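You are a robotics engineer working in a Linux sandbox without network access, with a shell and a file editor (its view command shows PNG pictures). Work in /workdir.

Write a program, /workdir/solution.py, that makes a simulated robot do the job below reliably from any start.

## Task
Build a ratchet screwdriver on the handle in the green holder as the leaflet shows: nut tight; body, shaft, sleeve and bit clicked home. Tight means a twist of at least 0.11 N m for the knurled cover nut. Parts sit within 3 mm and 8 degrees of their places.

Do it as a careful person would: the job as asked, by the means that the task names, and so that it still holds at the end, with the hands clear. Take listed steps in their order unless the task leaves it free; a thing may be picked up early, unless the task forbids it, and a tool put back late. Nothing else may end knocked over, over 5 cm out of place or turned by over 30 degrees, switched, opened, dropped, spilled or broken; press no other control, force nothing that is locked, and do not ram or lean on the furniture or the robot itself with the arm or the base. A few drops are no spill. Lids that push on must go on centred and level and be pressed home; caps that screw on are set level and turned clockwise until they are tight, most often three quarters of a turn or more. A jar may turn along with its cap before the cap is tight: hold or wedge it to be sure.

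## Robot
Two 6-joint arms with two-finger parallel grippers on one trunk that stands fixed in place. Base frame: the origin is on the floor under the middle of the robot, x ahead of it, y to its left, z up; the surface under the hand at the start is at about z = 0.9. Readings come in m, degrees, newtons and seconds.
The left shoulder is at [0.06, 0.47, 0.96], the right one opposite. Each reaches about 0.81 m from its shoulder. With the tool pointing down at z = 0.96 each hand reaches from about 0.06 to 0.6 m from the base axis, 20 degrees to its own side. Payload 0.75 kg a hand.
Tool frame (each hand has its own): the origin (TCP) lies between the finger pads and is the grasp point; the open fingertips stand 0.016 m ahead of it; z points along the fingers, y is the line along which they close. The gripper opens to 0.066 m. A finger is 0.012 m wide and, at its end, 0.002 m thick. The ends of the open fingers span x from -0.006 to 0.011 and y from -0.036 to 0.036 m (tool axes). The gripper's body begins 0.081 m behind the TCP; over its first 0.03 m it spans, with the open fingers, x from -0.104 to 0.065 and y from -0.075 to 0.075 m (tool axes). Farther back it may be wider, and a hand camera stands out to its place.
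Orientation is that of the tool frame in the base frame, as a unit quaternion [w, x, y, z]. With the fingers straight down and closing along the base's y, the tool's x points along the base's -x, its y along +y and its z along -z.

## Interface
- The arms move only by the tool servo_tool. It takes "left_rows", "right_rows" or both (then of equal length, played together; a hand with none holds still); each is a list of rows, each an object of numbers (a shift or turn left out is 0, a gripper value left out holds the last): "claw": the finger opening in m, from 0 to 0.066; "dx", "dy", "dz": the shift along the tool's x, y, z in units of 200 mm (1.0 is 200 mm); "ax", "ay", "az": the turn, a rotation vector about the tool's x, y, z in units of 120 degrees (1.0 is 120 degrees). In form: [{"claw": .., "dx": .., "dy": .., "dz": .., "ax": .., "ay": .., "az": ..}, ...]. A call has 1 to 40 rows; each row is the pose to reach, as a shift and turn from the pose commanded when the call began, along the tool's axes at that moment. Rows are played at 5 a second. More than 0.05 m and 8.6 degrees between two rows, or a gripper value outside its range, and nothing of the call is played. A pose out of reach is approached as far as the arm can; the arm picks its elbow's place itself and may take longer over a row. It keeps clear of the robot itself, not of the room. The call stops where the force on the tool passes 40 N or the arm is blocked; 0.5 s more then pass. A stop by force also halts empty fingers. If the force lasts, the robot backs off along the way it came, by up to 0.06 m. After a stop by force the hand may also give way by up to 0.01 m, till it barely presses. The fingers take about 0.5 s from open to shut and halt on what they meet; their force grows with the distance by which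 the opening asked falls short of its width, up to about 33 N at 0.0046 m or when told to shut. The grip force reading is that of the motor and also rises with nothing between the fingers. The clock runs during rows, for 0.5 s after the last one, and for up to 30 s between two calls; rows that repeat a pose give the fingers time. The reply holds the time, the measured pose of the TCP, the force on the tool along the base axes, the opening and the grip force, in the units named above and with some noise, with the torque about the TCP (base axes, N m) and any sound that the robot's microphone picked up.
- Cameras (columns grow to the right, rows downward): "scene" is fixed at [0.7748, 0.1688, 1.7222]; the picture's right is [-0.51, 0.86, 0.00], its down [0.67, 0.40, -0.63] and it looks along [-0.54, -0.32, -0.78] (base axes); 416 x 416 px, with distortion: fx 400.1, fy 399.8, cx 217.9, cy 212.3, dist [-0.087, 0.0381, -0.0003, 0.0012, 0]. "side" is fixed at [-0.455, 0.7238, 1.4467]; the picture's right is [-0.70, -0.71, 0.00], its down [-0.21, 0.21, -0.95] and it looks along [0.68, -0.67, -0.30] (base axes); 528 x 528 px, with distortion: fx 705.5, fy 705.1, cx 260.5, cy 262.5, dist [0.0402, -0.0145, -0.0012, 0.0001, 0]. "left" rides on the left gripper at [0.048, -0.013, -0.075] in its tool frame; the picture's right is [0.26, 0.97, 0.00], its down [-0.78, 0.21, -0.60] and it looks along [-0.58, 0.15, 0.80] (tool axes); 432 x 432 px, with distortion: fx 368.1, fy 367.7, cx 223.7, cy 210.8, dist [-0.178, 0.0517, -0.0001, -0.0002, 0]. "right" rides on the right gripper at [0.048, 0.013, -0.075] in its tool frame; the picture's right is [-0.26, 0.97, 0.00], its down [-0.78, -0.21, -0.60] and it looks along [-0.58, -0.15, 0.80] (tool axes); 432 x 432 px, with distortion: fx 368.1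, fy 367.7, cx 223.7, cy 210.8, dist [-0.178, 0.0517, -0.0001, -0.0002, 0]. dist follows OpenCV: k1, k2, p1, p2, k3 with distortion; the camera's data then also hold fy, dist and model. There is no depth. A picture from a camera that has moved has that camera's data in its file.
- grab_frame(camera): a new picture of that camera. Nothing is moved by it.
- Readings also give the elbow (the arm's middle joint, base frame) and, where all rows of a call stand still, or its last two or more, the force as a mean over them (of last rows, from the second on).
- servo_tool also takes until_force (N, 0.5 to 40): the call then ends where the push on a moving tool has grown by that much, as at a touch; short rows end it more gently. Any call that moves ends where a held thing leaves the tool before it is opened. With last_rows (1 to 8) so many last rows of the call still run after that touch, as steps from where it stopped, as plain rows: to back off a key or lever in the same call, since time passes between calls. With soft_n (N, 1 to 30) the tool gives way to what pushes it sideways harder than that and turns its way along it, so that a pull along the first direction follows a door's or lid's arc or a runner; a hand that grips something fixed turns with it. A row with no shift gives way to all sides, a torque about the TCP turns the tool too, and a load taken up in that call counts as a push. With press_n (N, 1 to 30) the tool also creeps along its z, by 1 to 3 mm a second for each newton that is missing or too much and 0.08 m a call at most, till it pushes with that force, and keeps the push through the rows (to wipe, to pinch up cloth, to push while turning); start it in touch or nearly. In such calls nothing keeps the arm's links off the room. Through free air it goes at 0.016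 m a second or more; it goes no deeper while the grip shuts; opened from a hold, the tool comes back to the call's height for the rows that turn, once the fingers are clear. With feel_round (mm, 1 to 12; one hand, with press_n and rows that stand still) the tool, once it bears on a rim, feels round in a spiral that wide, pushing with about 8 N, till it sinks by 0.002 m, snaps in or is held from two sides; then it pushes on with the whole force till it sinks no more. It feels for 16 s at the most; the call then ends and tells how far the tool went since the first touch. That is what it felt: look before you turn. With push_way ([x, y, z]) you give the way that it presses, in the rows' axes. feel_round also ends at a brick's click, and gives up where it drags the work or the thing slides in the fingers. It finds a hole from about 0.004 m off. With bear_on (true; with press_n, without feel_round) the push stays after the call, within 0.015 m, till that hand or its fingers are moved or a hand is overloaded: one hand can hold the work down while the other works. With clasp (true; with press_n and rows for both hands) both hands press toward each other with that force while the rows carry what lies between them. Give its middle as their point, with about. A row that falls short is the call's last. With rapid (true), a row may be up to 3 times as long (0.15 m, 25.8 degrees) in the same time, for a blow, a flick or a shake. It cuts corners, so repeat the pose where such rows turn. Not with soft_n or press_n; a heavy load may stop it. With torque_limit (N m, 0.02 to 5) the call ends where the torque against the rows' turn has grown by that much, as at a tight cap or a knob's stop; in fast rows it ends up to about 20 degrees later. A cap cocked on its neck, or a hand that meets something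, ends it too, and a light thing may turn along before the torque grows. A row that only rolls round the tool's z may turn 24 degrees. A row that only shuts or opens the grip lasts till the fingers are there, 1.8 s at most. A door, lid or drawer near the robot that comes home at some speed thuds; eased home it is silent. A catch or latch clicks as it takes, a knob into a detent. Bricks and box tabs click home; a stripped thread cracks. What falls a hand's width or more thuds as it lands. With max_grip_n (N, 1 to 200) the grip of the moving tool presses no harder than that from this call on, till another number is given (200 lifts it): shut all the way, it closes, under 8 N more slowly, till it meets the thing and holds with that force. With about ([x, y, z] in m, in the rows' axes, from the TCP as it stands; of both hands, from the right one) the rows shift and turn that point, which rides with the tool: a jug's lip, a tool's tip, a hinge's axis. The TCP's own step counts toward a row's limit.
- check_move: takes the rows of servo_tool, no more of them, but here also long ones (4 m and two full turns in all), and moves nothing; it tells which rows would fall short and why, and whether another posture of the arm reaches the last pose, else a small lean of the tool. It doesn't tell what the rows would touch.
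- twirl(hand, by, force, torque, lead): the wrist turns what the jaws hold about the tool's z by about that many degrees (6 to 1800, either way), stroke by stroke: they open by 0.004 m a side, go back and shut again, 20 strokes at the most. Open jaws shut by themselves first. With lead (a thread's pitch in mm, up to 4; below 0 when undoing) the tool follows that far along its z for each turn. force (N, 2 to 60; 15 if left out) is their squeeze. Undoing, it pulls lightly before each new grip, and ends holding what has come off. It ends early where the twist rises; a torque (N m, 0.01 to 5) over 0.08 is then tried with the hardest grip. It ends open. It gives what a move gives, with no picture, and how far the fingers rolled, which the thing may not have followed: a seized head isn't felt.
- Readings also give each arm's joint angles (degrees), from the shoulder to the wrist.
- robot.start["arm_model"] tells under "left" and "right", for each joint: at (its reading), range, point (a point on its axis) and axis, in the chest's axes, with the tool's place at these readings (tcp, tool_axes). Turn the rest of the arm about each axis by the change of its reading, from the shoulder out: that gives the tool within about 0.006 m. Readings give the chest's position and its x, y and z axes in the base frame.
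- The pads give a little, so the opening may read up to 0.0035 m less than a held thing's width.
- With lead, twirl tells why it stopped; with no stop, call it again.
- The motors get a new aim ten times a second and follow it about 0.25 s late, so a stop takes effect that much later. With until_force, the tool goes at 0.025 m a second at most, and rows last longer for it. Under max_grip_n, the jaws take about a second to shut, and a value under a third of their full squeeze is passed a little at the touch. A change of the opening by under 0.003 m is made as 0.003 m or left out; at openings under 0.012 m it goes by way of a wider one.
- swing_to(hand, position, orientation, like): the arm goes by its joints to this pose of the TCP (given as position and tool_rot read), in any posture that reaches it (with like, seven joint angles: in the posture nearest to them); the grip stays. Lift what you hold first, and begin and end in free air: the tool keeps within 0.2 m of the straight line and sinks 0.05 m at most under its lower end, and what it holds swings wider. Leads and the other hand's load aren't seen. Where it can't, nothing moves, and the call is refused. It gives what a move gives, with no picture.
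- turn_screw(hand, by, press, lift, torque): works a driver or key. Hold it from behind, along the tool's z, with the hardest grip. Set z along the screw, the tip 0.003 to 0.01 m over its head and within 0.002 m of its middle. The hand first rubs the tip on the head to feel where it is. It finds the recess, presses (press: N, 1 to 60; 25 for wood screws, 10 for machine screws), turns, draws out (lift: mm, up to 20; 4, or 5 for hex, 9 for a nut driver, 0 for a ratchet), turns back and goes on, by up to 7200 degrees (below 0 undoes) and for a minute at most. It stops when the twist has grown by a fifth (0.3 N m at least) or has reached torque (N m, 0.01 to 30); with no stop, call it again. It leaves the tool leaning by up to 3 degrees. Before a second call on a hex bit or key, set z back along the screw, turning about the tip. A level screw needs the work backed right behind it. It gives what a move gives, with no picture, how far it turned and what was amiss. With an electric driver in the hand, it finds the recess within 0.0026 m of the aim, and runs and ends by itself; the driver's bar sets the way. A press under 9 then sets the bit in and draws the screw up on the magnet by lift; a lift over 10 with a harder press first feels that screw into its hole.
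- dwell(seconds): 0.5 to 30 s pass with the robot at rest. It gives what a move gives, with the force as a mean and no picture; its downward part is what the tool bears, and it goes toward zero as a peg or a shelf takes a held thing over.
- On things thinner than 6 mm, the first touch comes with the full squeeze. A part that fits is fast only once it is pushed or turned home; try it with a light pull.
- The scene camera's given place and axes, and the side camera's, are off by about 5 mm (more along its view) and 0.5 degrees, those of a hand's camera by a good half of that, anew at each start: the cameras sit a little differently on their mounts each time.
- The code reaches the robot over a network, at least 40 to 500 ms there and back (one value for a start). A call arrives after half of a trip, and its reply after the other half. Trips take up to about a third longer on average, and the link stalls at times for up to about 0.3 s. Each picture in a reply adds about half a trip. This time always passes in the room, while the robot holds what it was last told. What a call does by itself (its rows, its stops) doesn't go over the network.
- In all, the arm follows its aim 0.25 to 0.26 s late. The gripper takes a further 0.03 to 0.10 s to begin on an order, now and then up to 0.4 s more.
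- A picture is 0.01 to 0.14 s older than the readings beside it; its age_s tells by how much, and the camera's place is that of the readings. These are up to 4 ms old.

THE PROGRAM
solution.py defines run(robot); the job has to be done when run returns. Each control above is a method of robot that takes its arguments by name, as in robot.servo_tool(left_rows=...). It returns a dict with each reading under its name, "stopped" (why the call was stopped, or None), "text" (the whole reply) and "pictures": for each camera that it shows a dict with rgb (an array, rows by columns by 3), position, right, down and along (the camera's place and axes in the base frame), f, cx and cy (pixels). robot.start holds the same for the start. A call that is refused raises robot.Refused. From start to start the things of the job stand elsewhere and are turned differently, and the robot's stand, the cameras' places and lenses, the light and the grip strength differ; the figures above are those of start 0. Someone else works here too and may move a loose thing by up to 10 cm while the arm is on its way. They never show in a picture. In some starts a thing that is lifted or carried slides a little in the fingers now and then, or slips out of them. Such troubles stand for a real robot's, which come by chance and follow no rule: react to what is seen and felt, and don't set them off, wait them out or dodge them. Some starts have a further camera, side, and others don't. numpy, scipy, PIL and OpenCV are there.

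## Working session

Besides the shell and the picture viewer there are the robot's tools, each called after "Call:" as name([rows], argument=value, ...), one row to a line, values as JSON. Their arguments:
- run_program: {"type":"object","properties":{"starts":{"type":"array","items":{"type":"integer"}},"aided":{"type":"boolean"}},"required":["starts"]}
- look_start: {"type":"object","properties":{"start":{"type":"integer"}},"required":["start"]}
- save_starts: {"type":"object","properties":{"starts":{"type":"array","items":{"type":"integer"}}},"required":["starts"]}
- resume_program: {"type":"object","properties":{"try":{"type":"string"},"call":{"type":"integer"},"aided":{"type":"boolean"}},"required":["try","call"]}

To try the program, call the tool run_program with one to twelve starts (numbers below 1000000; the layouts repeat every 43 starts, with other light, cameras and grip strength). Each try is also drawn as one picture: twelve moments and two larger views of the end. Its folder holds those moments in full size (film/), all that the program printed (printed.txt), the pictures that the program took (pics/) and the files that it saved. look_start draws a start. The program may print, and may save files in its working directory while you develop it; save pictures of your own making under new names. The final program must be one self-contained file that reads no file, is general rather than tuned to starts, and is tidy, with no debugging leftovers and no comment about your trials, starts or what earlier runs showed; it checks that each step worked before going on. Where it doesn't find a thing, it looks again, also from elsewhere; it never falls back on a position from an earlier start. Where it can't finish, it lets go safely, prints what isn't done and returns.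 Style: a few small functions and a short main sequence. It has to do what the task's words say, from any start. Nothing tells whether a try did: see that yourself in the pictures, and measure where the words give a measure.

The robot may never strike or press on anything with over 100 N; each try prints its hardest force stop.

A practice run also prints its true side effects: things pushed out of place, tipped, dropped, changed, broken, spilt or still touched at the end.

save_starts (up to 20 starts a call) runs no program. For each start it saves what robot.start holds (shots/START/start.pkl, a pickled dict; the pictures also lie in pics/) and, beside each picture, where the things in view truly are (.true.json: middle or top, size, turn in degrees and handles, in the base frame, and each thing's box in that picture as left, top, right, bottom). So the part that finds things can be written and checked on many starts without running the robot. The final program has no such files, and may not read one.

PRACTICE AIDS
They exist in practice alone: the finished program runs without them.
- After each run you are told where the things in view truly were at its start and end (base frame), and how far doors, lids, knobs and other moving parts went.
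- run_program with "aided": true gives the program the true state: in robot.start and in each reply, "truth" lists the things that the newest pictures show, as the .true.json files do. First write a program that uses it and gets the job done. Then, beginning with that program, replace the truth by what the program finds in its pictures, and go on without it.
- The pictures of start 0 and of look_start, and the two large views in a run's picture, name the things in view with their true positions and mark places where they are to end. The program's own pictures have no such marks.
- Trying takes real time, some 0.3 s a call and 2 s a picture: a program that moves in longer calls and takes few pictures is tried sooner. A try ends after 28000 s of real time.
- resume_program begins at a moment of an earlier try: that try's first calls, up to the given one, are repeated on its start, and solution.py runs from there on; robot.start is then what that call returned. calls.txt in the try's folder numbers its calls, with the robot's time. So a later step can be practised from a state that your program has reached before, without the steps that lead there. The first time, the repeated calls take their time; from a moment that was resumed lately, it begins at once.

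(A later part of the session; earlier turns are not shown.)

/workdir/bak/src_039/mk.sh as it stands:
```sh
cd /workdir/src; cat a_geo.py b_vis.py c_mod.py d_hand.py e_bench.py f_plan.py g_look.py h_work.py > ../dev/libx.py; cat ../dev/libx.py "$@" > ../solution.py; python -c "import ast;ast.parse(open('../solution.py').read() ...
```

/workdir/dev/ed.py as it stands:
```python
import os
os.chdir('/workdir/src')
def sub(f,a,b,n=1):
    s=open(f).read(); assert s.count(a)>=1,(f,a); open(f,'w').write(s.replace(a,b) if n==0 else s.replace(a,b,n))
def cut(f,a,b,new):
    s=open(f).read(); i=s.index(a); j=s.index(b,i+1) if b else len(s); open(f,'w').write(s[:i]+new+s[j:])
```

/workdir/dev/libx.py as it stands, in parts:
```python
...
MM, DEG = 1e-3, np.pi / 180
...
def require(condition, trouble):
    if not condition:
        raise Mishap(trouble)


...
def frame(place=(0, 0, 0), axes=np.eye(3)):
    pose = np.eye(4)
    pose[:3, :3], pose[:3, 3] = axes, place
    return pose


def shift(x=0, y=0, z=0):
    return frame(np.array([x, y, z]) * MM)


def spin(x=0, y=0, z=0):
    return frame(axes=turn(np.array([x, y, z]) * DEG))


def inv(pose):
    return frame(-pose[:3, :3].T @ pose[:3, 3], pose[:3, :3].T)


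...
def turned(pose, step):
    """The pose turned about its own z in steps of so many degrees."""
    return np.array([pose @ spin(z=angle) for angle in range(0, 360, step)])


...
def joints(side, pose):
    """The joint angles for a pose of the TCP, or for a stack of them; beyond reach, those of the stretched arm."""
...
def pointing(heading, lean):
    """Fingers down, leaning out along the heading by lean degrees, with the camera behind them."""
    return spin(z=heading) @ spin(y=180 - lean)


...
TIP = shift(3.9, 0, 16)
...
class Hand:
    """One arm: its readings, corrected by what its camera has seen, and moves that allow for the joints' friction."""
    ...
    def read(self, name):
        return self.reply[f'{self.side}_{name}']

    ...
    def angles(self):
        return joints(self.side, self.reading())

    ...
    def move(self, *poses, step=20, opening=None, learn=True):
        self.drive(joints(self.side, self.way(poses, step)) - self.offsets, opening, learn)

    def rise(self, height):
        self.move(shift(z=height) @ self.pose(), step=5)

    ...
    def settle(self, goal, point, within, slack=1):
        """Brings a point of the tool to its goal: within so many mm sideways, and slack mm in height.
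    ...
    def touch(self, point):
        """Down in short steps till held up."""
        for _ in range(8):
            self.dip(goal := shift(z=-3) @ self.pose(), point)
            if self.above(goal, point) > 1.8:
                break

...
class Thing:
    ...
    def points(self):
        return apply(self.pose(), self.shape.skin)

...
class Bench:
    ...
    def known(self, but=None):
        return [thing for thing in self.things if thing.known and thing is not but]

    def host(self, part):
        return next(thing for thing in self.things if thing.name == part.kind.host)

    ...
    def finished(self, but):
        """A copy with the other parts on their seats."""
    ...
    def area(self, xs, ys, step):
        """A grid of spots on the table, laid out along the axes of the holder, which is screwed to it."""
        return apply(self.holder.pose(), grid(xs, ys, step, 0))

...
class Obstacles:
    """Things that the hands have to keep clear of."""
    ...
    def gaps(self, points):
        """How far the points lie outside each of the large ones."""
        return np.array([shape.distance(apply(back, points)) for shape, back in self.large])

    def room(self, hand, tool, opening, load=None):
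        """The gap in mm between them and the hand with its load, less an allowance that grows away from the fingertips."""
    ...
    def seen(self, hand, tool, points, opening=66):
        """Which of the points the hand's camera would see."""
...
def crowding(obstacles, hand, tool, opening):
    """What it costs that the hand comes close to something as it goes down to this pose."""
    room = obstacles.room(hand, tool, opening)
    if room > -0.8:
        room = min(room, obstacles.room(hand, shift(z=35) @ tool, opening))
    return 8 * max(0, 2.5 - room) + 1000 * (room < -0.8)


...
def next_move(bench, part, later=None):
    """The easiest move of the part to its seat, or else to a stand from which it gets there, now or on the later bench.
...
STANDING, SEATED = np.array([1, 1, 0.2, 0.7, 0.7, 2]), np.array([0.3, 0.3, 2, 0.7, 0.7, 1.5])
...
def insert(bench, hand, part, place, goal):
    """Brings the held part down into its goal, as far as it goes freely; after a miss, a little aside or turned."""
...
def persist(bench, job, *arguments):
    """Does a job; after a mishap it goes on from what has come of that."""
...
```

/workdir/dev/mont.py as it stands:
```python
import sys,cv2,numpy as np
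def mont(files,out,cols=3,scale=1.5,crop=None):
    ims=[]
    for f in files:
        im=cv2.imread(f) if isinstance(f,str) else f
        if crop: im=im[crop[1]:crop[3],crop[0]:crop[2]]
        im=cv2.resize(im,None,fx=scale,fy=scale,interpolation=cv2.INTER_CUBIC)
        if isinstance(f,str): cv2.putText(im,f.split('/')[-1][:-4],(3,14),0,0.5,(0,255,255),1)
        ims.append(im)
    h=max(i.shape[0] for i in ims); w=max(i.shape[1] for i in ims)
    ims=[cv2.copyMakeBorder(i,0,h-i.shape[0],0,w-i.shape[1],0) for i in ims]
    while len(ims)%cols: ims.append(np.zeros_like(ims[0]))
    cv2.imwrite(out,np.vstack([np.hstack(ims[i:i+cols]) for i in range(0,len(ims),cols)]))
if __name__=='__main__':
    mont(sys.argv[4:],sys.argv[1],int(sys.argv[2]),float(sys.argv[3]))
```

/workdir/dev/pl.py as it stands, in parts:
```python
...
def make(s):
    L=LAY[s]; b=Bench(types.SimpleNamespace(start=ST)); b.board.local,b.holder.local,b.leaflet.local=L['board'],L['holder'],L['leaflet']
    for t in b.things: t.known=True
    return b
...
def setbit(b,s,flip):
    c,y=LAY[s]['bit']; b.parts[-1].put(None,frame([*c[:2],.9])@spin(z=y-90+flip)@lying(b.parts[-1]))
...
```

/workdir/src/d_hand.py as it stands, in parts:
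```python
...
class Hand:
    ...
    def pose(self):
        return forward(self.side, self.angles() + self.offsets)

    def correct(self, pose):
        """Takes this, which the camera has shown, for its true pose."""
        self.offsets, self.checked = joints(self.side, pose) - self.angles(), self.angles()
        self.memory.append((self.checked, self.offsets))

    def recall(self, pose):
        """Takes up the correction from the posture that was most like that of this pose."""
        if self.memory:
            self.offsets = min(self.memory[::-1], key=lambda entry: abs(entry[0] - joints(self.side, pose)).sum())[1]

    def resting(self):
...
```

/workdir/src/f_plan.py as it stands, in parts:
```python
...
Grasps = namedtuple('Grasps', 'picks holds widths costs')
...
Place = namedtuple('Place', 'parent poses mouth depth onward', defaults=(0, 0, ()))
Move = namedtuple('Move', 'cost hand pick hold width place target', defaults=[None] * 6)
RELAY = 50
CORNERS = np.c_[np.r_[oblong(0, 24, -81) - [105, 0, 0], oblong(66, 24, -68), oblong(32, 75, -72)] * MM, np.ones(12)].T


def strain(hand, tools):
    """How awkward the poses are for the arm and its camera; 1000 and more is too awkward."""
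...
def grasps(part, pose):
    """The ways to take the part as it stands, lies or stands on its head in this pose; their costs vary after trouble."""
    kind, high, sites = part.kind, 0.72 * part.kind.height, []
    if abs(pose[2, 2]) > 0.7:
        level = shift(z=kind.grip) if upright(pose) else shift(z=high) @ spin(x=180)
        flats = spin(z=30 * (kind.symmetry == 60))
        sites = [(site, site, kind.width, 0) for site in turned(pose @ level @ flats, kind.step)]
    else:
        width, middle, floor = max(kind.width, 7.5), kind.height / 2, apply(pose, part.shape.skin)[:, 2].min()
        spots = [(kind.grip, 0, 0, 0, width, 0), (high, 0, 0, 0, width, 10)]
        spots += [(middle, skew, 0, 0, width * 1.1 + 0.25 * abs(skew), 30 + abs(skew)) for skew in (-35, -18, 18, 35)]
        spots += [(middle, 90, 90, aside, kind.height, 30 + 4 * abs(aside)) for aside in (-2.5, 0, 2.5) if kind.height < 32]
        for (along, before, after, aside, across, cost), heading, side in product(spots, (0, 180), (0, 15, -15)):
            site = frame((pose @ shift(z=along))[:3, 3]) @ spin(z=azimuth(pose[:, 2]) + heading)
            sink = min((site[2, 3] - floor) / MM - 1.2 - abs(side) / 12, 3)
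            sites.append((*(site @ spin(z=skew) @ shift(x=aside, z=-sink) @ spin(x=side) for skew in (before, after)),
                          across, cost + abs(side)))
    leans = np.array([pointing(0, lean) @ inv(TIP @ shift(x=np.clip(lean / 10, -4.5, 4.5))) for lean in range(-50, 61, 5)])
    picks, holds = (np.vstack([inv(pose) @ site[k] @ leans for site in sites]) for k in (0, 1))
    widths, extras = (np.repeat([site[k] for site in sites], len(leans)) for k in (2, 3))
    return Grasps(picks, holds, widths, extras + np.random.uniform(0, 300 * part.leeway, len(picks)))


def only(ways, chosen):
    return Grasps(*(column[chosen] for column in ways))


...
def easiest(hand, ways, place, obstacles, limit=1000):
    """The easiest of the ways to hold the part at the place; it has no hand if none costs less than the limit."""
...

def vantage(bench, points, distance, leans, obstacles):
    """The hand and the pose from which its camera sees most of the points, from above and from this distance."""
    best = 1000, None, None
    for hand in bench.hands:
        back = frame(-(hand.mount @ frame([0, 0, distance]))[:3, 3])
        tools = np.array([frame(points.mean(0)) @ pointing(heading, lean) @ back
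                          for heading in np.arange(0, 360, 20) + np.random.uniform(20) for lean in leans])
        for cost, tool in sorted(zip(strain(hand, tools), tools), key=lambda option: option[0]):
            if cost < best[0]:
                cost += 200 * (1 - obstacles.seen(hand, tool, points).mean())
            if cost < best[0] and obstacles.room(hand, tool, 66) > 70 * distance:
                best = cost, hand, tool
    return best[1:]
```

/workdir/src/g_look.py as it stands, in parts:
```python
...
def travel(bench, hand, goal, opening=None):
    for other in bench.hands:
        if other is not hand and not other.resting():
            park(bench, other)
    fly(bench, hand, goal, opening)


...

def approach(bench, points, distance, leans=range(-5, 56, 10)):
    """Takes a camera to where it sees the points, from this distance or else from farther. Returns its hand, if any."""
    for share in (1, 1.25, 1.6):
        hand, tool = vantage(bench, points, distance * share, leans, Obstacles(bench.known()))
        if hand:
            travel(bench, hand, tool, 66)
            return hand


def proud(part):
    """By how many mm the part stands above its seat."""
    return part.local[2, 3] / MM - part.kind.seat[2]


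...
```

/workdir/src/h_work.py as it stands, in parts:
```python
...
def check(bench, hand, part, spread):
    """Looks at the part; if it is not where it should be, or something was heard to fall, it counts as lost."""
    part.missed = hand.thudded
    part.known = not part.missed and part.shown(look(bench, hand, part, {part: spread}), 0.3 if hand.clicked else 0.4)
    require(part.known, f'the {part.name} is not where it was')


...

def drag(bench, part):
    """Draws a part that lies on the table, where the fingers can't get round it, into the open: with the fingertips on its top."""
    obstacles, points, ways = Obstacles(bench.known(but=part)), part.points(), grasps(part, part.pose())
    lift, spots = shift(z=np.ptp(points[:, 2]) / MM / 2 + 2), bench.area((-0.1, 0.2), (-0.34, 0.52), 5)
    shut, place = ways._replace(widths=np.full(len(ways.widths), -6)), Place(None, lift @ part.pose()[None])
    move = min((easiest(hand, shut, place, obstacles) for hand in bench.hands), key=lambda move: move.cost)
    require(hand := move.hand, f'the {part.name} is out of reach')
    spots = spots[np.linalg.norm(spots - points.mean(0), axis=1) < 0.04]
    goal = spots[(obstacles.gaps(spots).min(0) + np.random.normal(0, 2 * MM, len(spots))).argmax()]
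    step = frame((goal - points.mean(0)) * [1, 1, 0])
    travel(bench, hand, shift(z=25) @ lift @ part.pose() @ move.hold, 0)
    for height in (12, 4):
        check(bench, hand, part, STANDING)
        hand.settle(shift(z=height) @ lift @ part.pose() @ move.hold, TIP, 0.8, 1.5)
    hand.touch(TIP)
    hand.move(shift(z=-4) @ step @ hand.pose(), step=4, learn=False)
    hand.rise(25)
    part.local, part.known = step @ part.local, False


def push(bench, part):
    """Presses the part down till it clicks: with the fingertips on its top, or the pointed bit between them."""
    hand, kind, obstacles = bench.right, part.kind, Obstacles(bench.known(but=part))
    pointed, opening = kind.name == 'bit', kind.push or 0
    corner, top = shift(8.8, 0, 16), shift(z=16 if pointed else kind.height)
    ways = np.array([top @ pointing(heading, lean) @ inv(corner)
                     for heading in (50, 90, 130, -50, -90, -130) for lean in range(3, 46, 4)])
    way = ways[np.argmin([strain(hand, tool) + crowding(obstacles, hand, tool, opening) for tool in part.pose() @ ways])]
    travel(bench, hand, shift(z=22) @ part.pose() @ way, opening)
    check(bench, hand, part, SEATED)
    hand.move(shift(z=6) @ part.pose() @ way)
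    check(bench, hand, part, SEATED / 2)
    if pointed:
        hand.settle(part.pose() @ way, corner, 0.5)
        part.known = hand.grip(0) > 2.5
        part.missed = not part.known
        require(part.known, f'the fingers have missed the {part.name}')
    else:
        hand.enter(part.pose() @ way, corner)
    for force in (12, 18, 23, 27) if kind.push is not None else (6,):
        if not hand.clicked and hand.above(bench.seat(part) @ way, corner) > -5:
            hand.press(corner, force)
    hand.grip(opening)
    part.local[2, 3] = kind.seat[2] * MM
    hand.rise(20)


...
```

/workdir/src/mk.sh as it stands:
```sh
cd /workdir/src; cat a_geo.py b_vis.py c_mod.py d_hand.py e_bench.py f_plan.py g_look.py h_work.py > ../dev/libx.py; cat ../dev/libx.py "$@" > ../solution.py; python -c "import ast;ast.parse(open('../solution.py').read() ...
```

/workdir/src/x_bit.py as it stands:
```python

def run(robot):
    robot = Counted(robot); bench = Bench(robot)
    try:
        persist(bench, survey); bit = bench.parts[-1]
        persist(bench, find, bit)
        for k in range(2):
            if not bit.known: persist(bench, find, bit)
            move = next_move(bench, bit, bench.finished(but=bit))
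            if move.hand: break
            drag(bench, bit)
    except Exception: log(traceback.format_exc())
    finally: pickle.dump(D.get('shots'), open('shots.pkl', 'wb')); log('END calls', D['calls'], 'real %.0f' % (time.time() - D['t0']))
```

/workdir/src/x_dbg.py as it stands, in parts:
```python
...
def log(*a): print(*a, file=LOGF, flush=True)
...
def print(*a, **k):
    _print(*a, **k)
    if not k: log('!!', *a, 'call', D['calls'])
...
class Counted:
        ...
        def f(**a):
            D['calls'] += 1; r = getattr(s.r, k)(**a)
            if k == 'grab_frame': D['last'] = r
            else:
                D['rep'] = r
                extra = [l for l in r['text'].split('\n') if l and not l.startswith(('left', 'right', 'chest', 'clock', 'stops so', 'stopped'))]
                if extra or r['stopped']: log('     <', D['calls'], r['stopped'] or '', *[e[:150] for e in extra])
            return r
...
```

```bash
cd /workdir/runs/040_start80; grep -A7 -E "glance bit 0.(81|83|64) \[0.5[12]" log.txt | grep -E "look|glance|sight" | cut -c1-130 | head -40
```

```text
  glance bit 0.64 [0.517, 0.098, 0.903] T [0.507, 0.104] y-30 t90 z0.9
   look 49 l d3.7 [2.4 -5.4 1.0 0.2 -0.2 0.0] 0.68  board:0.82 T [0.44, 0.151] y-96 t0 z0.9
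   sight 50 0.26 0.19 0.29 0.27 0.20 0.25 ([0.506, 0.107, 0.928], np.float64(0.0), 82) 1s
   sight 51 0.10 0.13 0.13 0.08 0.12 0.16 ([0.536, 0.114, 0.903], np.float64(0.0), -119) 1s
  glance bit 0.00 False T [0.507, 0.104] y-30 t90 z0.9
   look 52 l d4.0 [4.9 6.2 -12.3 -0.2 0.1 -0.0] 0.69  board:0.90 T [0.44, 0.151] y-96 t0 z0.9
   sight 53 0.14 0.26 0.14 0.18 0.29 0.19 ([0.491, 0.285, 0.928], np.float64(0.0), -9) 1s
   sight 54 0.16 0.17 0.17 0.24 0.19 0.15 ([0.431, 0.281, 0.928], np.float64(0.0), -32) 0s
  glance bit 0.64 [0.528, 0.115, 0.903] T [0.507, 0.104] y-30 t90 z0.9
   look 256 l d3.1 [0.7 -1.2 -0.1 0.1 0.0 -0.1] 0.70  board:0.86 T [0.44, 0.151] y-96 t0 z0.9
   sight 257 0.25 0.24 0.30 0.24 0.26 0.22 ([0.504, 0.097, 0.928], np.float64(0.0), 81) 1s
   sight 258 0.19 0.25 0.24 0.21 0.30 0.24 ([0.504, 0.097, 0.928], np.float64(0.0), 81) 1s
   sight 259 0.26 0.31 0.30 0.29 0.19 0.25 ([0.52, 0.117, 0.903], np.float64(0.0), -95) 1s
   sight 260 0.26 0.23 0.16 0.14 0.22 0.09 ([0.523, 0.104, 0.903], np.float64(0.0), 73) 0s
  glance bit 0.31 [0.518, 0.1, 0.903] T [0.507, 0.104] y-30 t90 z0.9
   look 261 l d4.0 [0.6 -0.8 0.0 0.4 0.3 0.1] 0.68  board:0.93 T [0.44, 0.151] y-96 t0 z0.9
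  glance bit 0.81 [0.517, 0.098, 0.903] T [0.507, 0.104] y-30 t90 z0.9
   look 530 l d4.0 [-0.5 0.7 0.1 -0.0 0.1 0.0] 0.71  board:0.85 T [0.44, 0.151] y-96 t0 z0.9
   sight 531 0.37 0.28 0.35 0.31 0.33 0.30 ([0.502, 0.083, 0.928], np.float64(0.0), 81) 1s
   sight 532 0.36 0.28 0.33 0.35 0.36 0.30 ([0.502, 0.078, 0.928], np.float64(0.0), 83) 0s
   sight 533 0.23 0.23 0.30 0.26 0.27 0.26 ([0.504, 0.094, 0.928], np.float64(0.0), 81) 1s
   sight 534 0.24 0.23 0.24 0.24 0.23 0.31 ([0.53, 0.109, 0.903], np.float64(0.0), -121) 1s
  glance bit 0.31 [0.521, 0.094, 0.903] T [0.507, 0.104] y-30 t90 z0.9
   look 535 r d2.0 [1.9 -2.8 1.3 0.0 -0.1 -0.1] 0.66  board:0.83 T 
  glance bit 0.83 [0.516, 0.098, 0.903] T [0.507, 0.104] y-30 t90 z0.9
   look 705 l d4.0 [2.3 -2.0 0.5 0.1 -0.4 -0.2] 0.68  board:0.88 T [0.44, 0.151] y-96 t0 z0.9
   sight 706 0.36 0.33 0.29 0.28 0.23 0.23 ([0.501, 0.082, 0.928], np.float64(0.0), 81) 1s
   sight 707 0.34 0.36 0.32 0.28 0.29 0.23 ([0.501, 0.082, 0.928], np.float64(0.0), 81) 0s
   sight 708 0.33 0.31 0.28 0.30 0.12 0.12 ([0.503, 0.089, 0.928], np.float64(0.0), 81) 1s
   sight 709 0.14 0.20 0.20 0.16 0.14 0.17 ([0.53, 0.109, 0.903], np.float64(0.0), -109) 1s
  glance bit 0.19 [0.504, 0.099, 0.928] T [0.507, 0.104] y-30 t90 z0.9
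   look 710 r d4.0 [-0.1 0.7 1.0 -0.2 -0.2 0.0] 0.64  board:-1.00 T 
```

```bash
cd /workdir; python dev/mont.py v/a.png 3 0.6 runs/040_start80/051sight.jpg runs/040_start80/259sight.jpg runs/040_start80/534sight.jpg runs/040_start80/709sight.jpg $(ls runs/040_start80/70[34]sight.jpg | tail -1) $(ls runs/040_start80/52[89]sight.jpg | tail -1)
```

```text
(no output)
```

View /workdir/v/a.png

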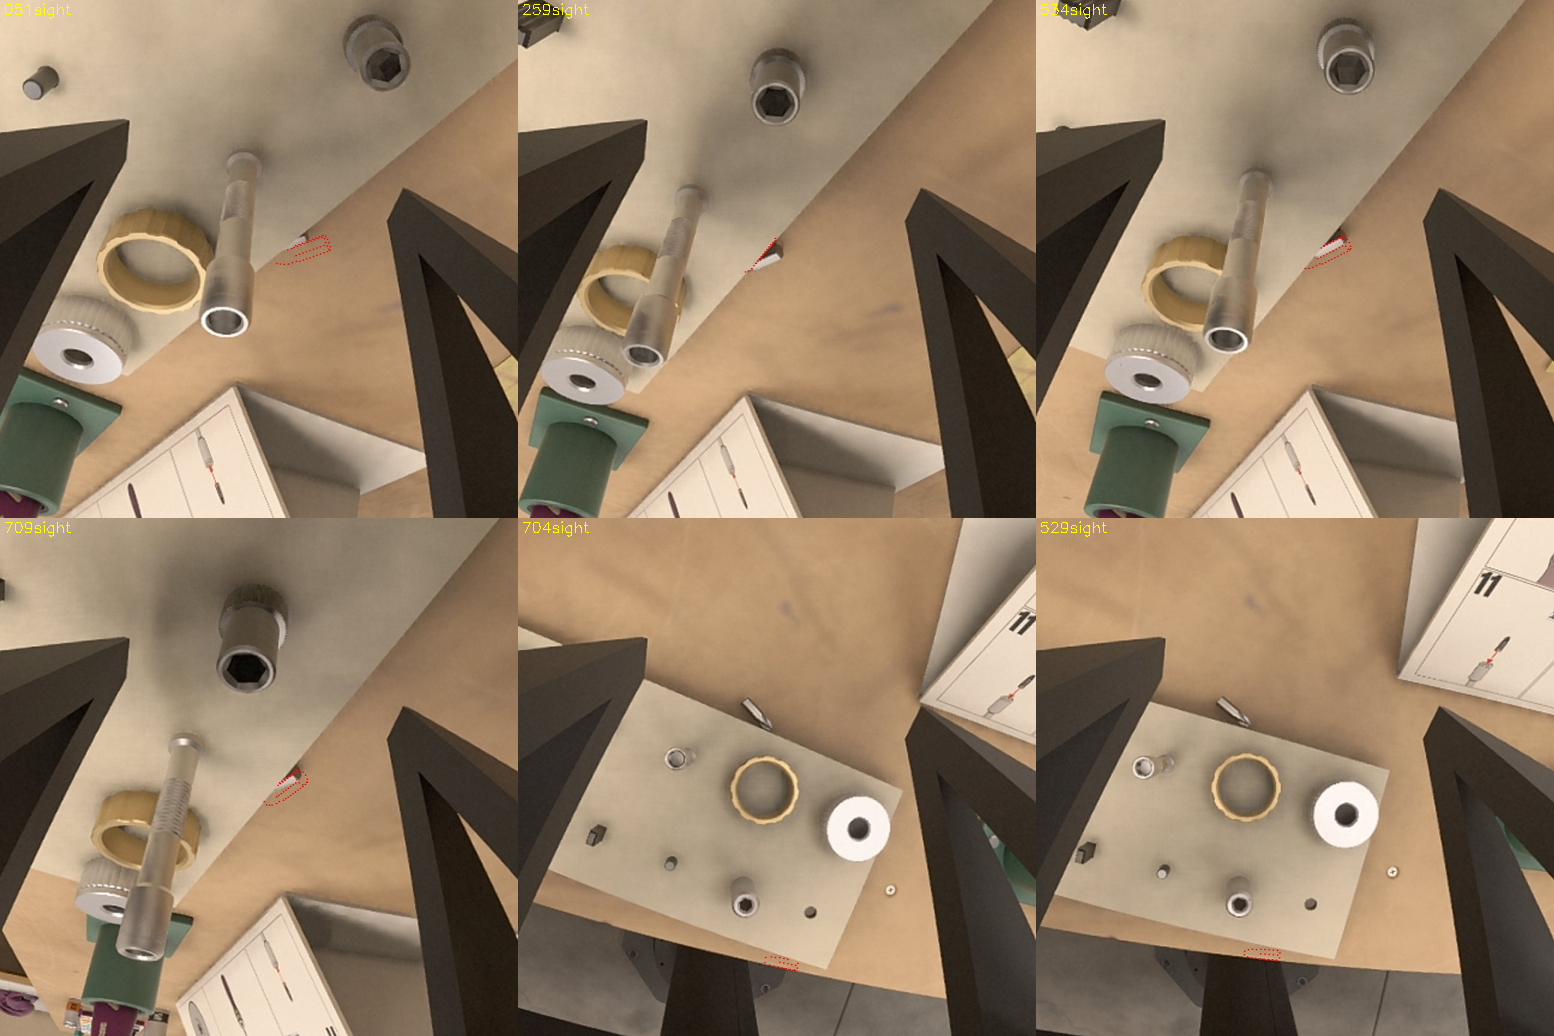

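```bash
cd /workdir/src; PYTHONPATH=../dev python - <<'E'
from ed import *
cut('f_plan.py','def vantage(','    return best[1:]','''def vantage(bench, points, distance, leans):
    """The hand and the pose from which its camera sees most of the points, from above and from this distance or farther."""
    obstacles, best = Obstacles(bench.known()), (1000, None, None)
    for share, hand in product((1, 1.25, 1.6), bench.hands):
        back = frame(-(hand.mount @ frame([0, 0, share * distance]))[:3, 3])
        tools = np.array([frame(points.mean(0)) @ pointing(heading, lean) @ back
                          for heading in np.arange(0, 360, 20) + np.random.uniform(20) for lean in leans])
        for cost, tool in sorted(zip(strain(hand, tools) + 120 * (share - 1), tools), key=lambda option: option[0]):
            if cost < best[0]:
                cost += 200 * (1 - obstacles.seen(hand, tool, points).mean())
            if cost < best[0] and obstacles.room(hand, tool, 66) > 70 * distance:
                best = cost, hand, tool
''')
cut('g_look.py','def approach(','def proud(','''def approach(bench, points, distance, leans=range(-45, 56, 10)):
    """Takes a camera to where it sees the points. Returns its hand, if any."""
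    hand, tool = vantage(bench, points, distance, leans)
    if hand:
        travel(bench, hand, tool, 66)
    return hand


''')
E
tail -8 f_plan.py; cat >> x_dbg.py <<'E'
def _send(f):
    def g(self, aims, *a, **k):
        q0 = self.angles()
        try: return f(self, aims, *a, **k)
        except Mishap:
            log('    SEND', self.side, 'from', (q0 / DEG).round(), 'now', (self.angles() / DEG).round(), np.round(self.read('joint angles')), 'n', len(aims))
            for aim in aims[::max(1, len(aims) // 6)] + [aims[-1]]: log('       ', (joints(self.side, aim) / DEG).round(), aim[:3, 3].round(3))
            raise
    return g
Hand.send = _send(Hand.send)
E
sh mk.sh x_dbg.py x_bit.py; cd ../dev; python - <<'E'
from pl import *
for s in (37,10,38,0):
    b=make(s); setbit(b,s,0); bit=b.parts[-1]; pts=bit.points(); bit.known=False; t0=time.time()
    h,t=vantage(b,pts,.15,range(-45,56,10)); cam=t@h.mount
    print(s,h.side,(joints(h.side,t)/DEG).round(),'dist %.2f'%np.linalg.norm(cam[:3,3]-pts.mean(0)),'seen %.2f'%Obstacles(b.known()).seen(h,t,pts).mean(),cam[:3,2].round(2),'%.1fs'%(time.time()-t0))
E
```

```text
        tools = np.array([frame(points.mean(0)) @ pointing(heading, lean) @ back
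                          for heading in np.arange(0, 360, 20) + np.random.uniform(20) for lean in leans])
        for cost, tool in sorted(zip(strain(hand, tools) + 120 * (share - 1), tools), key=lambda option: option[0]):
            if cost < best[0]:
                cost += 200 * (1 - obstacles.seen(hand, tool, points).mean())
            if cost < best[0] and obstacles.room(hand, tool, 66) > 70 * distance:
                best = cost, hand, tool
    return best[1:]
37 left [ -35.   36.   59.  -14.   64. -145.] dist 0.15 seen 1.00 [-0.21  0.11 -0.97] 0.2s
10 left [-39.  31.  66.  10.  72. 140.] dist 0.15 seen 1.00 [-0.35 -0.15 -0.92] 0.2s
38 right [62. 13. 95. -2. 67. 19.] dist 0.15 seen 1.00 [ 0.57  0.33 -0.75] 0.1s
0 right [  43.   36.   58.   -4.   84. -126.] dist 0.15 seen 1.00 [-0.47  0.25 -0.85] 0.3s
```

Call:
run_program(starts=[80], aided=true)

```text
start 80: the program ran to its end; ended at 263 s after 59 calls; force stops 0; side effects: none; picture: runs/041_start80/film.png
truly, at the start (base frame, m): small bronze bush middle [0.421, 0.263, 0.931], turned -96.0 degrees; steel pawl middle [0.416, 0.218, 0.929], turned -96.0 degrees; steel pawl middle [0.412, 0.173, 0.929], turned -96.0 degrees; ratchet gear middle [0.474, 0.187, 0.932], turned -96.0 degrees; fluted selector collar middle [0.464, 0.09, 0.932], turned -96.0 degrees; rod magnet middle [0.408, 0.129, 0.928], turned -96.0 degrees; ratchet body middle [0.479, 0.247, 0.927], turned -96.0 degrees; knurled cover nut middle [0.459, 0.032, 0.934], turned -96.0 degrees; screwdriver shaft middle [0.469, 0.138, 0.95], turned -96.0 degrees; bit holder sleeve middle [0.403, 0.084, 0.94], turned -96.0 degrees; deep nineteen millimetre socket middle [0.474, -0.531, 0.938], turned -99.0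 degrees; short twelve millimetre socket middle [0.413, -0.589, 0.919], turned -96.0 degrees; beige parts board middle [0.44, 0.151, 0.912], turned -96.0 degrees; short nineteen millimetre socket middle [0.413, -0.65, 0.919], turned -94.0 degrees; short twenty-two millimetre socket middle [0.485, -0.588, 0.919], turned -98.0 degrees; deep twenty-four millimetre socket middle [0.549, -0.531, 0.938], turned -79.0 degrees
truly, at the end (base frame, m): small bronze bush middle [0.421, 0.263, 0.931], turned -96.0 degrees; steel pawl middle [0.416, 0.218, 0.929], turned -96.0 degrees; steel pawl middle [0.412, 0.173, 0.929], turned -96.0 degrees; ratchet gear middle [0.474, 0.187, 0.932], turned -96.0 degrees; fluted selector collar middle [0.464, 0.09, 0.932], turned -96.0 degrees; rod magnet middle [0.408, 0.129, 0.928], turned -96.0 degrees; ratchet body middle [0.479, 0.247, 0.927], turned -96.0 degrees; knurled cover nut middle [0.459, 0.032, 0.934], turned -96.0 degrees; screwdriver shaft middle [0.469, 0.138, 0.95], turned -96.0 degrees; bit holder sleeve middle [0.403, 0.084, 0.94], turned -96.0 degrees; new cross-head bit middle [0.507, 0.104, 0.903], turned -30.0 degrees; beige parts board middle [0.44, 0.151, 0.912], turned -96.0 degrees; bare screwdriver handle middle [0.473, -0.12, 0.962], turned -90.0 degrees; yellow rag middle [0.78, 0.21, 0.903], its own corners [[0.635, 0.315, 0.902], [0.67, 0.078, 0.904], [0.923, 0.107, 0.901], [0.891, 0.351, 0.903]], 95% lying open; deep nineteen millimetre socket middle [0.474, -0.531, 0.938], turned -99.0 degrees; short twelve millimetre socket middle [0.413, -0.589, 0.919], turned -96.0 degrees
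```

```bash
cd /workdir/runs; grep -vE "^   sight" 041_start80/log.txt | cut -c1-150 | tail -50
```

```text
   look 9 r d4.0 [-4.9 -2.4 -0.2 -0.0 -0.1 -0.2] 0.67  board:0.91 T [0.44, 0.151] y-96 t0 z0.9
  glance bit 0.33 [0.401, 0.014, 0.903] T 
   look 18 l d4.0 [0.0 0.0 0.0 0.0 0.0 0.0] 0.68/0.68  board:0.02 T [0.44, 0.151] y-96 t0 z0.9
  glance bit 0.73 [0.489, 0.035, 0.928] T [0.507, 0.104] y-30 t90 z0.9
   look 27 l d4.0 [0.0 0.0 0.0 0.0 0.0 0.0] 0.62/0.63  board:0.03 T [0.44, 0.151] y-96 t0 z0.9
  glance bit 0.31 [0.49, 0.025, 0.928] T 
   look 32 r d4.0 [-2.6 -3.6 -0.4 -0.0 -0.3 -0.1] 0.80  board:0.82 T [0.44, 0.151] y-96 t0 z0.9
  glance bit 0.20 [0.347, -0.201, 0.903] T 
   look 37 l d4.0 [-4.6 -11.9 -0.7 -2.0 0.3 -0.8] 0.59  board:0.90 T [0.44, 0.151] y-96 t0 z0.9
  glance bit 0.50 [0.516, 0.098, 0.903] T [0.507, 0.104] y-30 t90 z0.9
   look 46 l d4.0 [11.4 -1.6 -2.9 -0.4 0.6 -0.2] 0.69  board:0.91 T [0.44, 0.151] y-96 t0 z0.9
  glance bit 0.50 [0.426, 0.302, 0.903] T 
   look 55 l d4.0 [1.4 2.7 -3.2 0.6 -0.1 0.5] 0.54  board:0.88 T [0.44, 0.151] y-96 t0 z0.9
  glance bit 0.53 [0.521, 0.137, 0.903] T [0.507, 0.104] y-30 t90 z0.9
   look 64 r d4.0 [1.0 -1.3 -1.5 -0.6 0.1 -0.0] 0.70  board:0.78 T [0.44, 0.151] y-96 t0 z0.9
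  glance bit 0.50 [0.471, 0.008, 0.928] T [0.507, 0.104] y-30 t90 z0.9
   look 72 r d4.0 [0.0 0.0 0.0 0.0 0.0 0.0] 0.00/0.00  board:-1.00 T 
  glance bit 0.18 [0.343, -0.367, 0.917] T [0.507, 0.104] y-30 t90 z0.9
   look 77 l d4.0 [0.0 0.0 0.0 0.0 0.0 0.0] 0.64/0.65  board:0.07 T [0.44, 0.151] y-96 t0 z0.9
  glance bit 0.57 [0.481, 0.281, 0.928] T 
   look 85 l d4.0 [-6.1 -1.2 -0.4 -0.8 0.0 -0.1] 0.71  board:0.90 T [0.44, 0.151] y-96 t0 z0.9
  glance bit 0.50 [0.492, -0.066, 0.903] T 
   look 94 l d4.0 [-0.3 -1.5 -0.2 0.2 0.2 -0.0] 0.63  board:0.90 T [0.44, 0.151] y-96 t0 z0.9
  glance bit 0.85 [0.516, 0.098, 0.903] T [0.507, 0.104] y-30 t90 z0.9
   look 103 l d4.0 [0.7 -14.1 -1.7 -0.7 2.0 -1.6] 0.66  board:0.89 T [0.44, 0.151] y-96 t0 z0.9
  glance bit 0.96 [0.516, 0.099, 0.903] T [0.507, 0.104] y-30 t90 z0.9
   look 108 l d0.5 [-0.0 -0.1 0.0 0.0 0.0 -0.0] 0.68  bit:0.68 [-0.0 0.5 0.0 -0.0 0.0 0.0] T [0.507, 0.104] y-30 t90 z0.9
   look 109 l d0.5 [0.0 0.0 -0.0 0.0 0.0 -0.0] 0.69  bit:0.70 [-0.0 -0.0 0.0 -0.0 0.0 0.1] T [0.507, 0.104] y-30 t90 z0.9
    among 70 [-0.0 0.0 0.0 -0.0 0.0 0.2] yaw -97
 found [0.525 0.114 0.903] T [0.507, 0.104] y-30 t90 z0.9
 plan none
 drag [0.525 0.114 0.903] T [0.507, 0.104] y-30 t90 z0.9
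Traceback (most recent call last):
  File "solution.py", line 1803, in run
    drag(bench, bit)
    ~~~~^^^^^^^^^^^^
  File "solution.py", line 1691, in <lambda>
    f = globals()[name]; globals()[name] = lambda *a, **k: g(f, *a, **k)
                                                           ~^^^^^^^^^^^^
  File "solution.py", line 1782, in _
    log(' drag', part.pose()[:3, 3].round(3), 'T', tru(part.name)); f(bench, part); log(' dragged', part.pose()[:3, 3].round(3))
                                                                    ~^^^^^^^^^^^^^
  File "solution.py", line 1464, in drag
    require(hand := move.hand, f'the {part.name} is out of reach')
    ~~~~~~~^^^^^^^^^^^^^^^^^^^^^^^^^^^^^^^^^^^^^^^^^^^^^^^^^^^^^^^
  File "solution.py", line 26, in require
    raise Mishap(trouble)
<run_path>.Mishap: the bit is out of reach

END calls 59 real 144
```

```bash
cd /workdir/src; PYTHONPATH=../dev python - <<'E'
from ed import *
sub('d_hand.py','''        """Takes up the correction from the posture that was most like that of this pose."""
        if self.memory:
            self.offsets = min(self.memory[::-1], key=lambda entry: abs(entry[0] - joints(self.side, pose)).sum())[1]
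''','''        """Takes up the correction from the posture most like that of this pose; in a new posture it counts as unchecked."""
        if ways := [abs(angles - joints(self.side, pose)).sum() for angles, _ in self.memory]:
            self.offsets, self.checked = self.memory[np.argmin(ways)][1], self.checked if min(ways) < 120 * DEG else None
''')
sub('d_hand.py','self.memory.append((self.checked, self.offsets))','self.memory.insert(0, (self.checked, self.offsets))')
E
sh mk.sh x_dbg.py; cd ../dev; python - <<'E'
from pl import *
for fin in (0,1):
    b=make(37); setbit(b,37,1); part=b.parts[-1]; print(part.points().mean(0))
    if fin:
        for p in b.parts[:-1]: p.parent,p.local=b.host(p),shift(*p.kind.seat)
    ob=Obstacles(b.known(but=part)); pts=part.points(); top=frame([*pts.mean(0)[:2],pts[:,2].max()])
    for h in b.hands:
        res=[]
        for hd,lean,side in product(range(0,360,15),range(-50,61,10),(0,15,-15)):
            t=top@spin(z=hd)@spin(x=side)@pointing(0,lean)@inv(TIP@shift(x=np.clip(lean/10,-4.5,4.5)))
            s=strain(h,t)
            if s<1000: res.append((s+crowding(ob,h,t,0),s,ob.room(h,t,0),hd,lean,side))
        print(fin,h.side,len(res),*[np.round(r).astype(int) for r in sorted(res)[:5]])
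E
```

```text
[0.5046659  0.09986881 0.90311465]
0 right 12 [1227   51  -20   45   50    0] [1228   69  -17   30   50    0] [1229   51  -20   60   50    0] [1231   72  -17   75   50    0] [1231   61  -19   30   50   15]
0 left 257 [ 75  64   1 240  50   0] [ 75  62   1 240  40   0] [1074   32   -3  105  -20   15] [1075   36   -2  225   30   15] [1083   30   -4  195   10   15]
[0.5046659  0.09986881 0.90311465]
1 right 12 [1176   51  -13   45   50    0] [1177   51  -13   60   50    0] [1178   72  -11   75   50    0] [1194   69  -13   60   50   15] [1195   69  -13   30   50    0]
1 left 257 [ 61  37  -1 270  30 -15] [ 73  55   0  60 -40   0] [ 75  64   1 240  50   0] [ 75  62   1 240  40   0] [ 83  62   0 240  30   0]
```

```bash
cd /workdir/src; PYTHONPATH=../dev python - <<'E'
from ed import *
sub('f_plan.py','''    leans = np.array([pointing(0, lean) @ inv(TIP @ shift(x=np.clip(lean / 10, -4.5, 4.5))) for lean in range(-50, 61, 5)])
    picks, holds = (np.vstack([inv(pose) @ site[k] @ leans for site in sites]) for k in (0, 1))
    widths, extras = (np.repeat([site[k] for site in sites], len(leans)) for k in (2, 3))
''','''    picks, holds = (np.vstack([inv(pose) @ site[k] @ LEANS for site in sites]) for k in (0, 1))
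    widths, extras = (np.repeat([site[k] for site in sites], len(LEANS)) for k in (2, 3))
''')
sub('f_plan.py','''RELAY = 50
''','''RELAY = 50
LEANS = np.array([pointing(0, lean) @ inv(TIP @ shift(x=np.clip(lean / 10, -4.5, 4.5))) for lean in range(-50, 61, 5)])
''')
sub('f_plan.py','''def only(ways''','''def contacts(part):
    """The ways to set the shut fingertips on top of the part where it lies."""
    pose, top = part.pose(), part.points()[:, 2].max()
    sites = [frame([*(pose @ shift(z=share * part.kind.height))[:2, 3], top]) for share in (0.2, 0.5, 0.7)]
    tools = inv(pose) @ np.vstack([turning @ LEANS for site in sites for turning in turned(site, 15)])
    return Grasps(tools, tools, np.full(len(tools), -6), np.random.uniform(0, 20, len(tools)))


def only(ways''')
cut('h_work.py','def drag(','def push(','''def drag(bench, part):
    """Draws a part that lies on the table, where the fingers can't get round it, into the open."""
    obstacles, spots = Obstacles(bench.known(but=part)), bench.area((-0.1, 0.2), (-0.34, 0.52), 5)
    _, hand, contact, *_ = min((easiest(hand, contacts(part), Place(None, part.pose()[None]), obstacles) for hand in bench.hands),
                               key=lambda move: move.cost)
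    require(hand, f'the {part.name} is out of reach')
    start = (part.pose() @ contact @ TIP)[:3, 3]
    spots = spots[np.linalg.norm(spots - start, axis=1) < 0.035]
    step = frame((spots[obstacles.gaps(spots).min(0).argmax()] - start) * [1, 1, 0])
    travel(bench, hand, shift(z=25) @ part.pose() @ contact, 0)
    for height in (12, 4):
        check(bench, hand, part, STANDING)
        hand.settle(shift(z=height) @ part.pose() @ contact, TIP, 0.8, 1.5)
    hand.touch(TIP)
    hand.move(shift(z=-4) @ step @ hand.pose(), step=4, learn=False)
    hand.rise(25)
    part.local, part.known = step @ part.local, False


''')
E
sh mk.sh x_dbg.py x_bit.py
```

```text
(no output)
```

Call:
run_program(starts=[80], aided=true)

```text
start 80: the program ran to its end; ended at 103 s after 29 calls; force stops 0; side effects: none; picture: runs/042_start80/film.png
truly, at the start (base frame, m): small bronze bush middle [0.421, 0.263, 0.931], turned -96.0 degrees; steel pawl middle [0.416, 0.218, 0.929], turned -96.0 degrees; steel pawl middle [0.412, 0.173, 0.929], turned -96.0 degrees; ratchet gear middle [0.474, 0.187, 0.932], turned -96.0 degrees; fluted selector collar middle [0.464, 0.09, 0.932], turned -96.0 degrees; rod magnet middle [0.408, 0.129, 0.928], turned -96.0 degrees; ratchet body middle [0.479, 0.247, 0.927], turned -96.0 degrees; knurled cover nut middle [0.459, 0.032, 0.934], turned -96.0 degrees; screwdriver shaft middle [0.469, 0.138, 0.95], turned -96.0 degrees; bit holder sleeve middle [0.403, 0.084, 0.94], turned -96.0 degrees; deep nineteen millimetre socket middle [0.474, -0.531, 0.938], turned -99.0 degrees; short twelve millimetre socket middle [0.413, -0.589, 0.919], turned -96.0 degrees; beige parts board middle [0.44, 0.151, 0.912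], turned -96.0 degrees; short nineteen millimetre socket middle [0.413, -0.65, 0.919], turned -94.0 degrees; short twenty-two millimetre socket middle [0.485, -0.588, 0.919], turned -98.0 degrees; deep twenty-four millimetre socket middle [0.549, -0.531, 0.938], turned -79.0 degrees
truly, at the end (base frame, m): small bronze bush middle [0.421, 0.263, 0.931], turned -96.0 degrees; steel pawl middle [0.416, 0.218, 0.929], turned -96.0 degrees; steel pawl middle [0.412, 0.173, 0.929], turned -96.0 degrees; ratchet gear middle [0.474, 0.187, 0.932], turned -96.0 degrees; fluted selector collar middle [0.464, 0.09, 0.932], turned -96.0 degrees; rod magnet middle [0.408, 0.129, 0.928], turned -96.0 degrees; ratchet body middle [0.479, 0.247, 0.927], turned -96.0 degrees; knurled cover nut middle [0.459, 0.032, 0.934], turned -96.0 degrees; screwdriver shaft middle [0.469, 0.138, 0.95], turned -96.0 degrees; bit holder sleeve middle [0.403, 0.084, 0.94], turned -96.0 degrees; new cross-head bit middle [0.507, 0.104, 0.903], turned -30.0 degrees; beige parts board middle [0.44, 0.151, 0.912], turned -96.0 degrees; bare screwdriver handle middle [0.473, -0.12, 0.962], turned -90.0 degrees; yellow rag middle [0.78, 0.21, 0.903], its own corners [[0.635, 0.315, 0.902], [0.67, 0.078, 0.904], [0.923, 0.107, 0.901], [0.891, 0.351, 0.903]], 95% lying open; deep nineteen millimetre socket middle [0.474, -0.531, 0.938], turned -99.0 degrees; short twelve millimetre socket middle [0.413, -0.589, 0.919], turned -96.0 degrees
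```

```bash
cd /workdir/runs; grep -vE "^   sight" 042_start80/log.txt | cut -c1-150 | tail -32
```

```text
   look 9 r d6.0 [-4.7 -2.8 -1.4 -0.0 -0.0 -0.1] 0.70  board:0.89 T [0.44, 0.151] y-96 t0 z0.9
  glance bit 0.61 [0.35, -0.031, 0.917] T 
   look 18 r d1.9 [1.9 0.4 0.8 -0.1 0.0 0.1] 0.71  board:0.91 T [0.44, 0.151] y-96 t0 z0.9
  glance bit 0.23 [0.349, -0.041, 0.903] T 
   look 21 l d6.0 [-4.7 -14.5 -0.2 -2.1 -0.0 -0.8] 0.61  board:0.92 T [0.44, 0.151] y-96 t0 z0.9
  glance bit 0.80 [0.517, 0.098, 0.903] T [0.507, 0.104] y-30 t90 z0.9
   look 30 l d4.0 [0.3 -1.3 -2.0 -0.3 0.7 -0.8] 0.64  board:0.83 T [0.44, 0.151] y-96 t0 z0.9
  glance bit 0.88 [0.517, 0.1, 0.903] T [0.507, 0.104] y-30 t90 z0.9
   look 36 l d0.5 [0.0 -0.1 0.2 -0.0 0.0 0.0] 0.64  bit:0.69 [-0.5 -1.0 0.0 -0.1 0.0 -1.2] T [0.507, 0.104] y-30 t90 z0.9
   look 37 l d0.5 [0.0 0.0 0.0 -0.0 -0.0 0.0] 0.64  bit:0.69 [-0.0 -0.0 0.0 -0.0 0.0 -0.0] T [0.507, 0.104] y-30 t90 z0.9
    among 69 [-0.0 -0.0 0.0 -0.0 0.0 0.0] yaw -93
 found [0.525 0.113 0.903] T [0.507, 0.104] y-30 t90 z0.9
 plan none
 drag [0.525 0.113 0.903] T [0.507, 0.104] y-30 t90 z0.9
Traceback (most recent call last):
  File "solution.py", line 1810, in run
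    drag(bench, bit)
    ~~~~^^^^^^^^^^^^
  File "solution.py", line 1698, in <lambda>
    f = globals()[name]; globals()[name] = lambda *a, **k: g(f, *a, **k)
                                                           ~^^^^^^^^^^^^
  File "solution.py", line 1789, in _
    log(' drag', part.pose()[:3, 3].round(3), 'T', tru(part.name)); f(bench, part); log(' dragged', part.pose()[:3, 3].round(3))
                                                                    ~^^^^^^^^^^^^^
  File "solution.py", line 1471, in drag
    require(hand, f'the {part.name} is out of reach')
    ~~~~~~~^^^^^^^^^^^^^^^^^^^^^^^^^^^^^^^^^^^^^^^^^^
  File "solution.py", line 26, in require
    raise Mishap(trouble)
<run_path>.Mishap: the bit is out of reach

END calls 29 real 62
```

```bash
cd /workdir/src; PYTHONPATH=../dev python - <<'E'
from ed import *
sub('x_bit.py','''            if not bit.known: persist(bench, find, bit)
            move = next_move(bench, bit, bench.finished(but=bit))
            if move.hand: break
            drag(bench, bit)
''','''            drag(bench, bit); persist(bench, find, bit)
''')
E
sh mk.sh x_dbg.py x_bit.py
```

```text
(no output)
```

Call:
run_program(starts=[81,75], aided=true)

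```text
start 81: the program ran to its end; ended at 200 s after 67 calls; force stops 0; side effects: none; picture: runs/043_start81/film.png
truly, at the start (base frame, m): small bronze bush middle [0.331, 0.176, 0.931], turned -86.0 degrees; steel pawl middle [0.334, 0.131, 0.929], turned -86.0 degrees; steel pawl middle [0.337, 0.086, 0.929], turned -86.0 degrees; ratchet gear middle [0.395, 0.11, 0.932], turned -86.0 degrees; fluted selector collar middle [0.402, 0.013, 0.932], turned -86.0 degrees; rod magnet middle [0.34, 0.041, 0.928], turned -86.0 degrees; ratchet body middle [0.391, 0.17, 0.927], turned -86.0 degrees; knurled cover nut middle [0.406, -0.045, 0.934], turned -86.0 degrees; screwdriver shaft middle [0.399, 0.06, 0.95], turned -86.0 degrees; bit holder sleeve middle [0.343, -0.004, 0.94], turned -86.0 degrees; new cross-head bit middle [0.306, -0.075, 0.903], turned -128.0 degrees; bare screwdriver handle middle [0.373, -0.17, 0.962], turned -90.0 degrees; beige parts board middle [0.368, 0.068, 0.912], turned -86.0 degrees; screwdriver leaflet middle [0.574, -0.2, 1.033], turned -89.0 degrees
truly, at the end (base frame, m): small bronze bush middle [0.331, 0.176, 0.931], turned -86.0 degrees; steel pawl middle [0.334, 0.131, 0.929], turned -86.0 degrees; steel pawl middle [0.337, 0.086, 0.929], turned -86.0 degrees; ratchet gear middle [0.395, 0.11, 0.932], turned -86.0 degrees; fluted selector collar middle [0.402, 0.013, 0.932], turned -86.0 degrees; rod magnet middle [0.34, 0.041, 0.928], turned -86.0 degrees; ratchet body middle [0.391, 0.17, 0.927], turned -86.0 degrees; knurled cover nut middle [0.406, -0.045, 0.934], turned -86.0 degrees; screwdriver shaft middle [0.399, 0.06, 0.95], turned -86.0 degrees; bit holder sleeve middle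 [0.343, -0.004, 0.94], turned -86.0 degrees; new cross-head bit middle [0.304, -0.075, 0.903], turned -144.0 degrees; bare screwdriver handle middle [0.373, -0.17, 0.962], turned -90.0 degrees; beige parts board middle [0.368, 0.068, 0.912], turned -86.0 degrees; screwdriver leaflet middle [0.574, -0.2, 1.033], turned -89.0 degrees

start 75: the program ran to its end; ended at 313 s after 92 calls; force stops 0; side effects: none; picture: runs/043_start75/film.png
truly, at the start (base frame, m): small bronze bush middle [0.368, 0.236, 0.931], turned -94.0 degrees; steel pawl middle [0.366, 0.191, 0.929], turned -94.0 degrees; steel pawl middle [0.363, 0.146, 0.929], turned -94.0 degrees; ratchet gear middle [0.424, 0.162, 0.932], turned -94.0 degrees; fluted selector collar middle [0.418, 0.065, 0.932], turned -94.0 degrees; rod magnet middle [0.36, 0.101, 0.928], turned -94.0 degrees; ratchet body middle [0.428, 0.222, 0.927], turned -94.0 degrees; knurled cover nut middle [0.414, 0.007, 0.934], turned -94.0 degrees; screwdriver shaft middle [0.421, 0.112, 0.95], turned -94.0 degrees; bit holder sleeve middle [0.357, 0.056, 0.94], turned -94.0 degrees; deep nineteen millimetre socket middle [0.374, -0.581, 0.938], turned -99.0 degrees; beige parts board middle [0.392, 0.124, 0.912], turned -94.0 degrees; deep twenty-four millimetre socket middle [0.449, -0.581, 0.938], turned -79.0 degrees; short twelve millimetre socket middle [0.313, -0.639, 0.919], turned -96.0 degrees; short twenty-two millimetre socket middle [0.385, -0.638, 0.919], turned -98.0 degrees; deep seventeen millimetre socket middle [0.452, -0.639, 0.938], turned -78.0 degrees
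truly, at the end (base frame, m): small bronze bush middle [0.368, 0.236, 0.931], turned -94.0 degrees; steel pawl middle [0.366, 0.191, 0.929], turned -94.0 degrees; steel pawl middle [0.363, 0.146, 0.929], turned -94.0 degrees; ratchet gear middle [0.424, 0.162, 0.932], turned -94.0 degrees; fluted selector collar middle [0.418, 0.065, 0.932], turned -94.0 degrees; rod magnet middle [0.36, 0.101, 0.928], turned -94.0 degrees; ratchet body middle [0.428, 0.222, 0.927], turned -94.0 degrees; knurled cover nut middle [0.414, 0.007, 0.934], turned -94.0 degrees; screwdriver shaft middle [0.421, 0.112, 0.95], turned -94.0 degrees; bit holder sleeve middle [0.357, 0.056, 0.94], turned -94.0 degrees; new cross-head bit middle [0.455, -0.043, 0.903], turned -52.0 degrees; bare screwdriver handle middle [0.373, -0.17, 0.962], turned -90.0 degrees; screwdriver leaflet middle [0.585, -0.201, 1.033], turned -90.0 degrees; beige parts board middle [0.392, 0.124, 0.912], turned -94.0 degrees; yellow rag middle [0.68, 0.16, 0.903], its own corners [[0.535, 0.265, 0.902], [0.57, 0.028, 0.904], [0.823, 0.057, 0.901], [0.791, 0.301, 0.903]], 95% lying open; box cover plate middle [0.85, -0.1, 0.941], turned -90.0 degrees
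```

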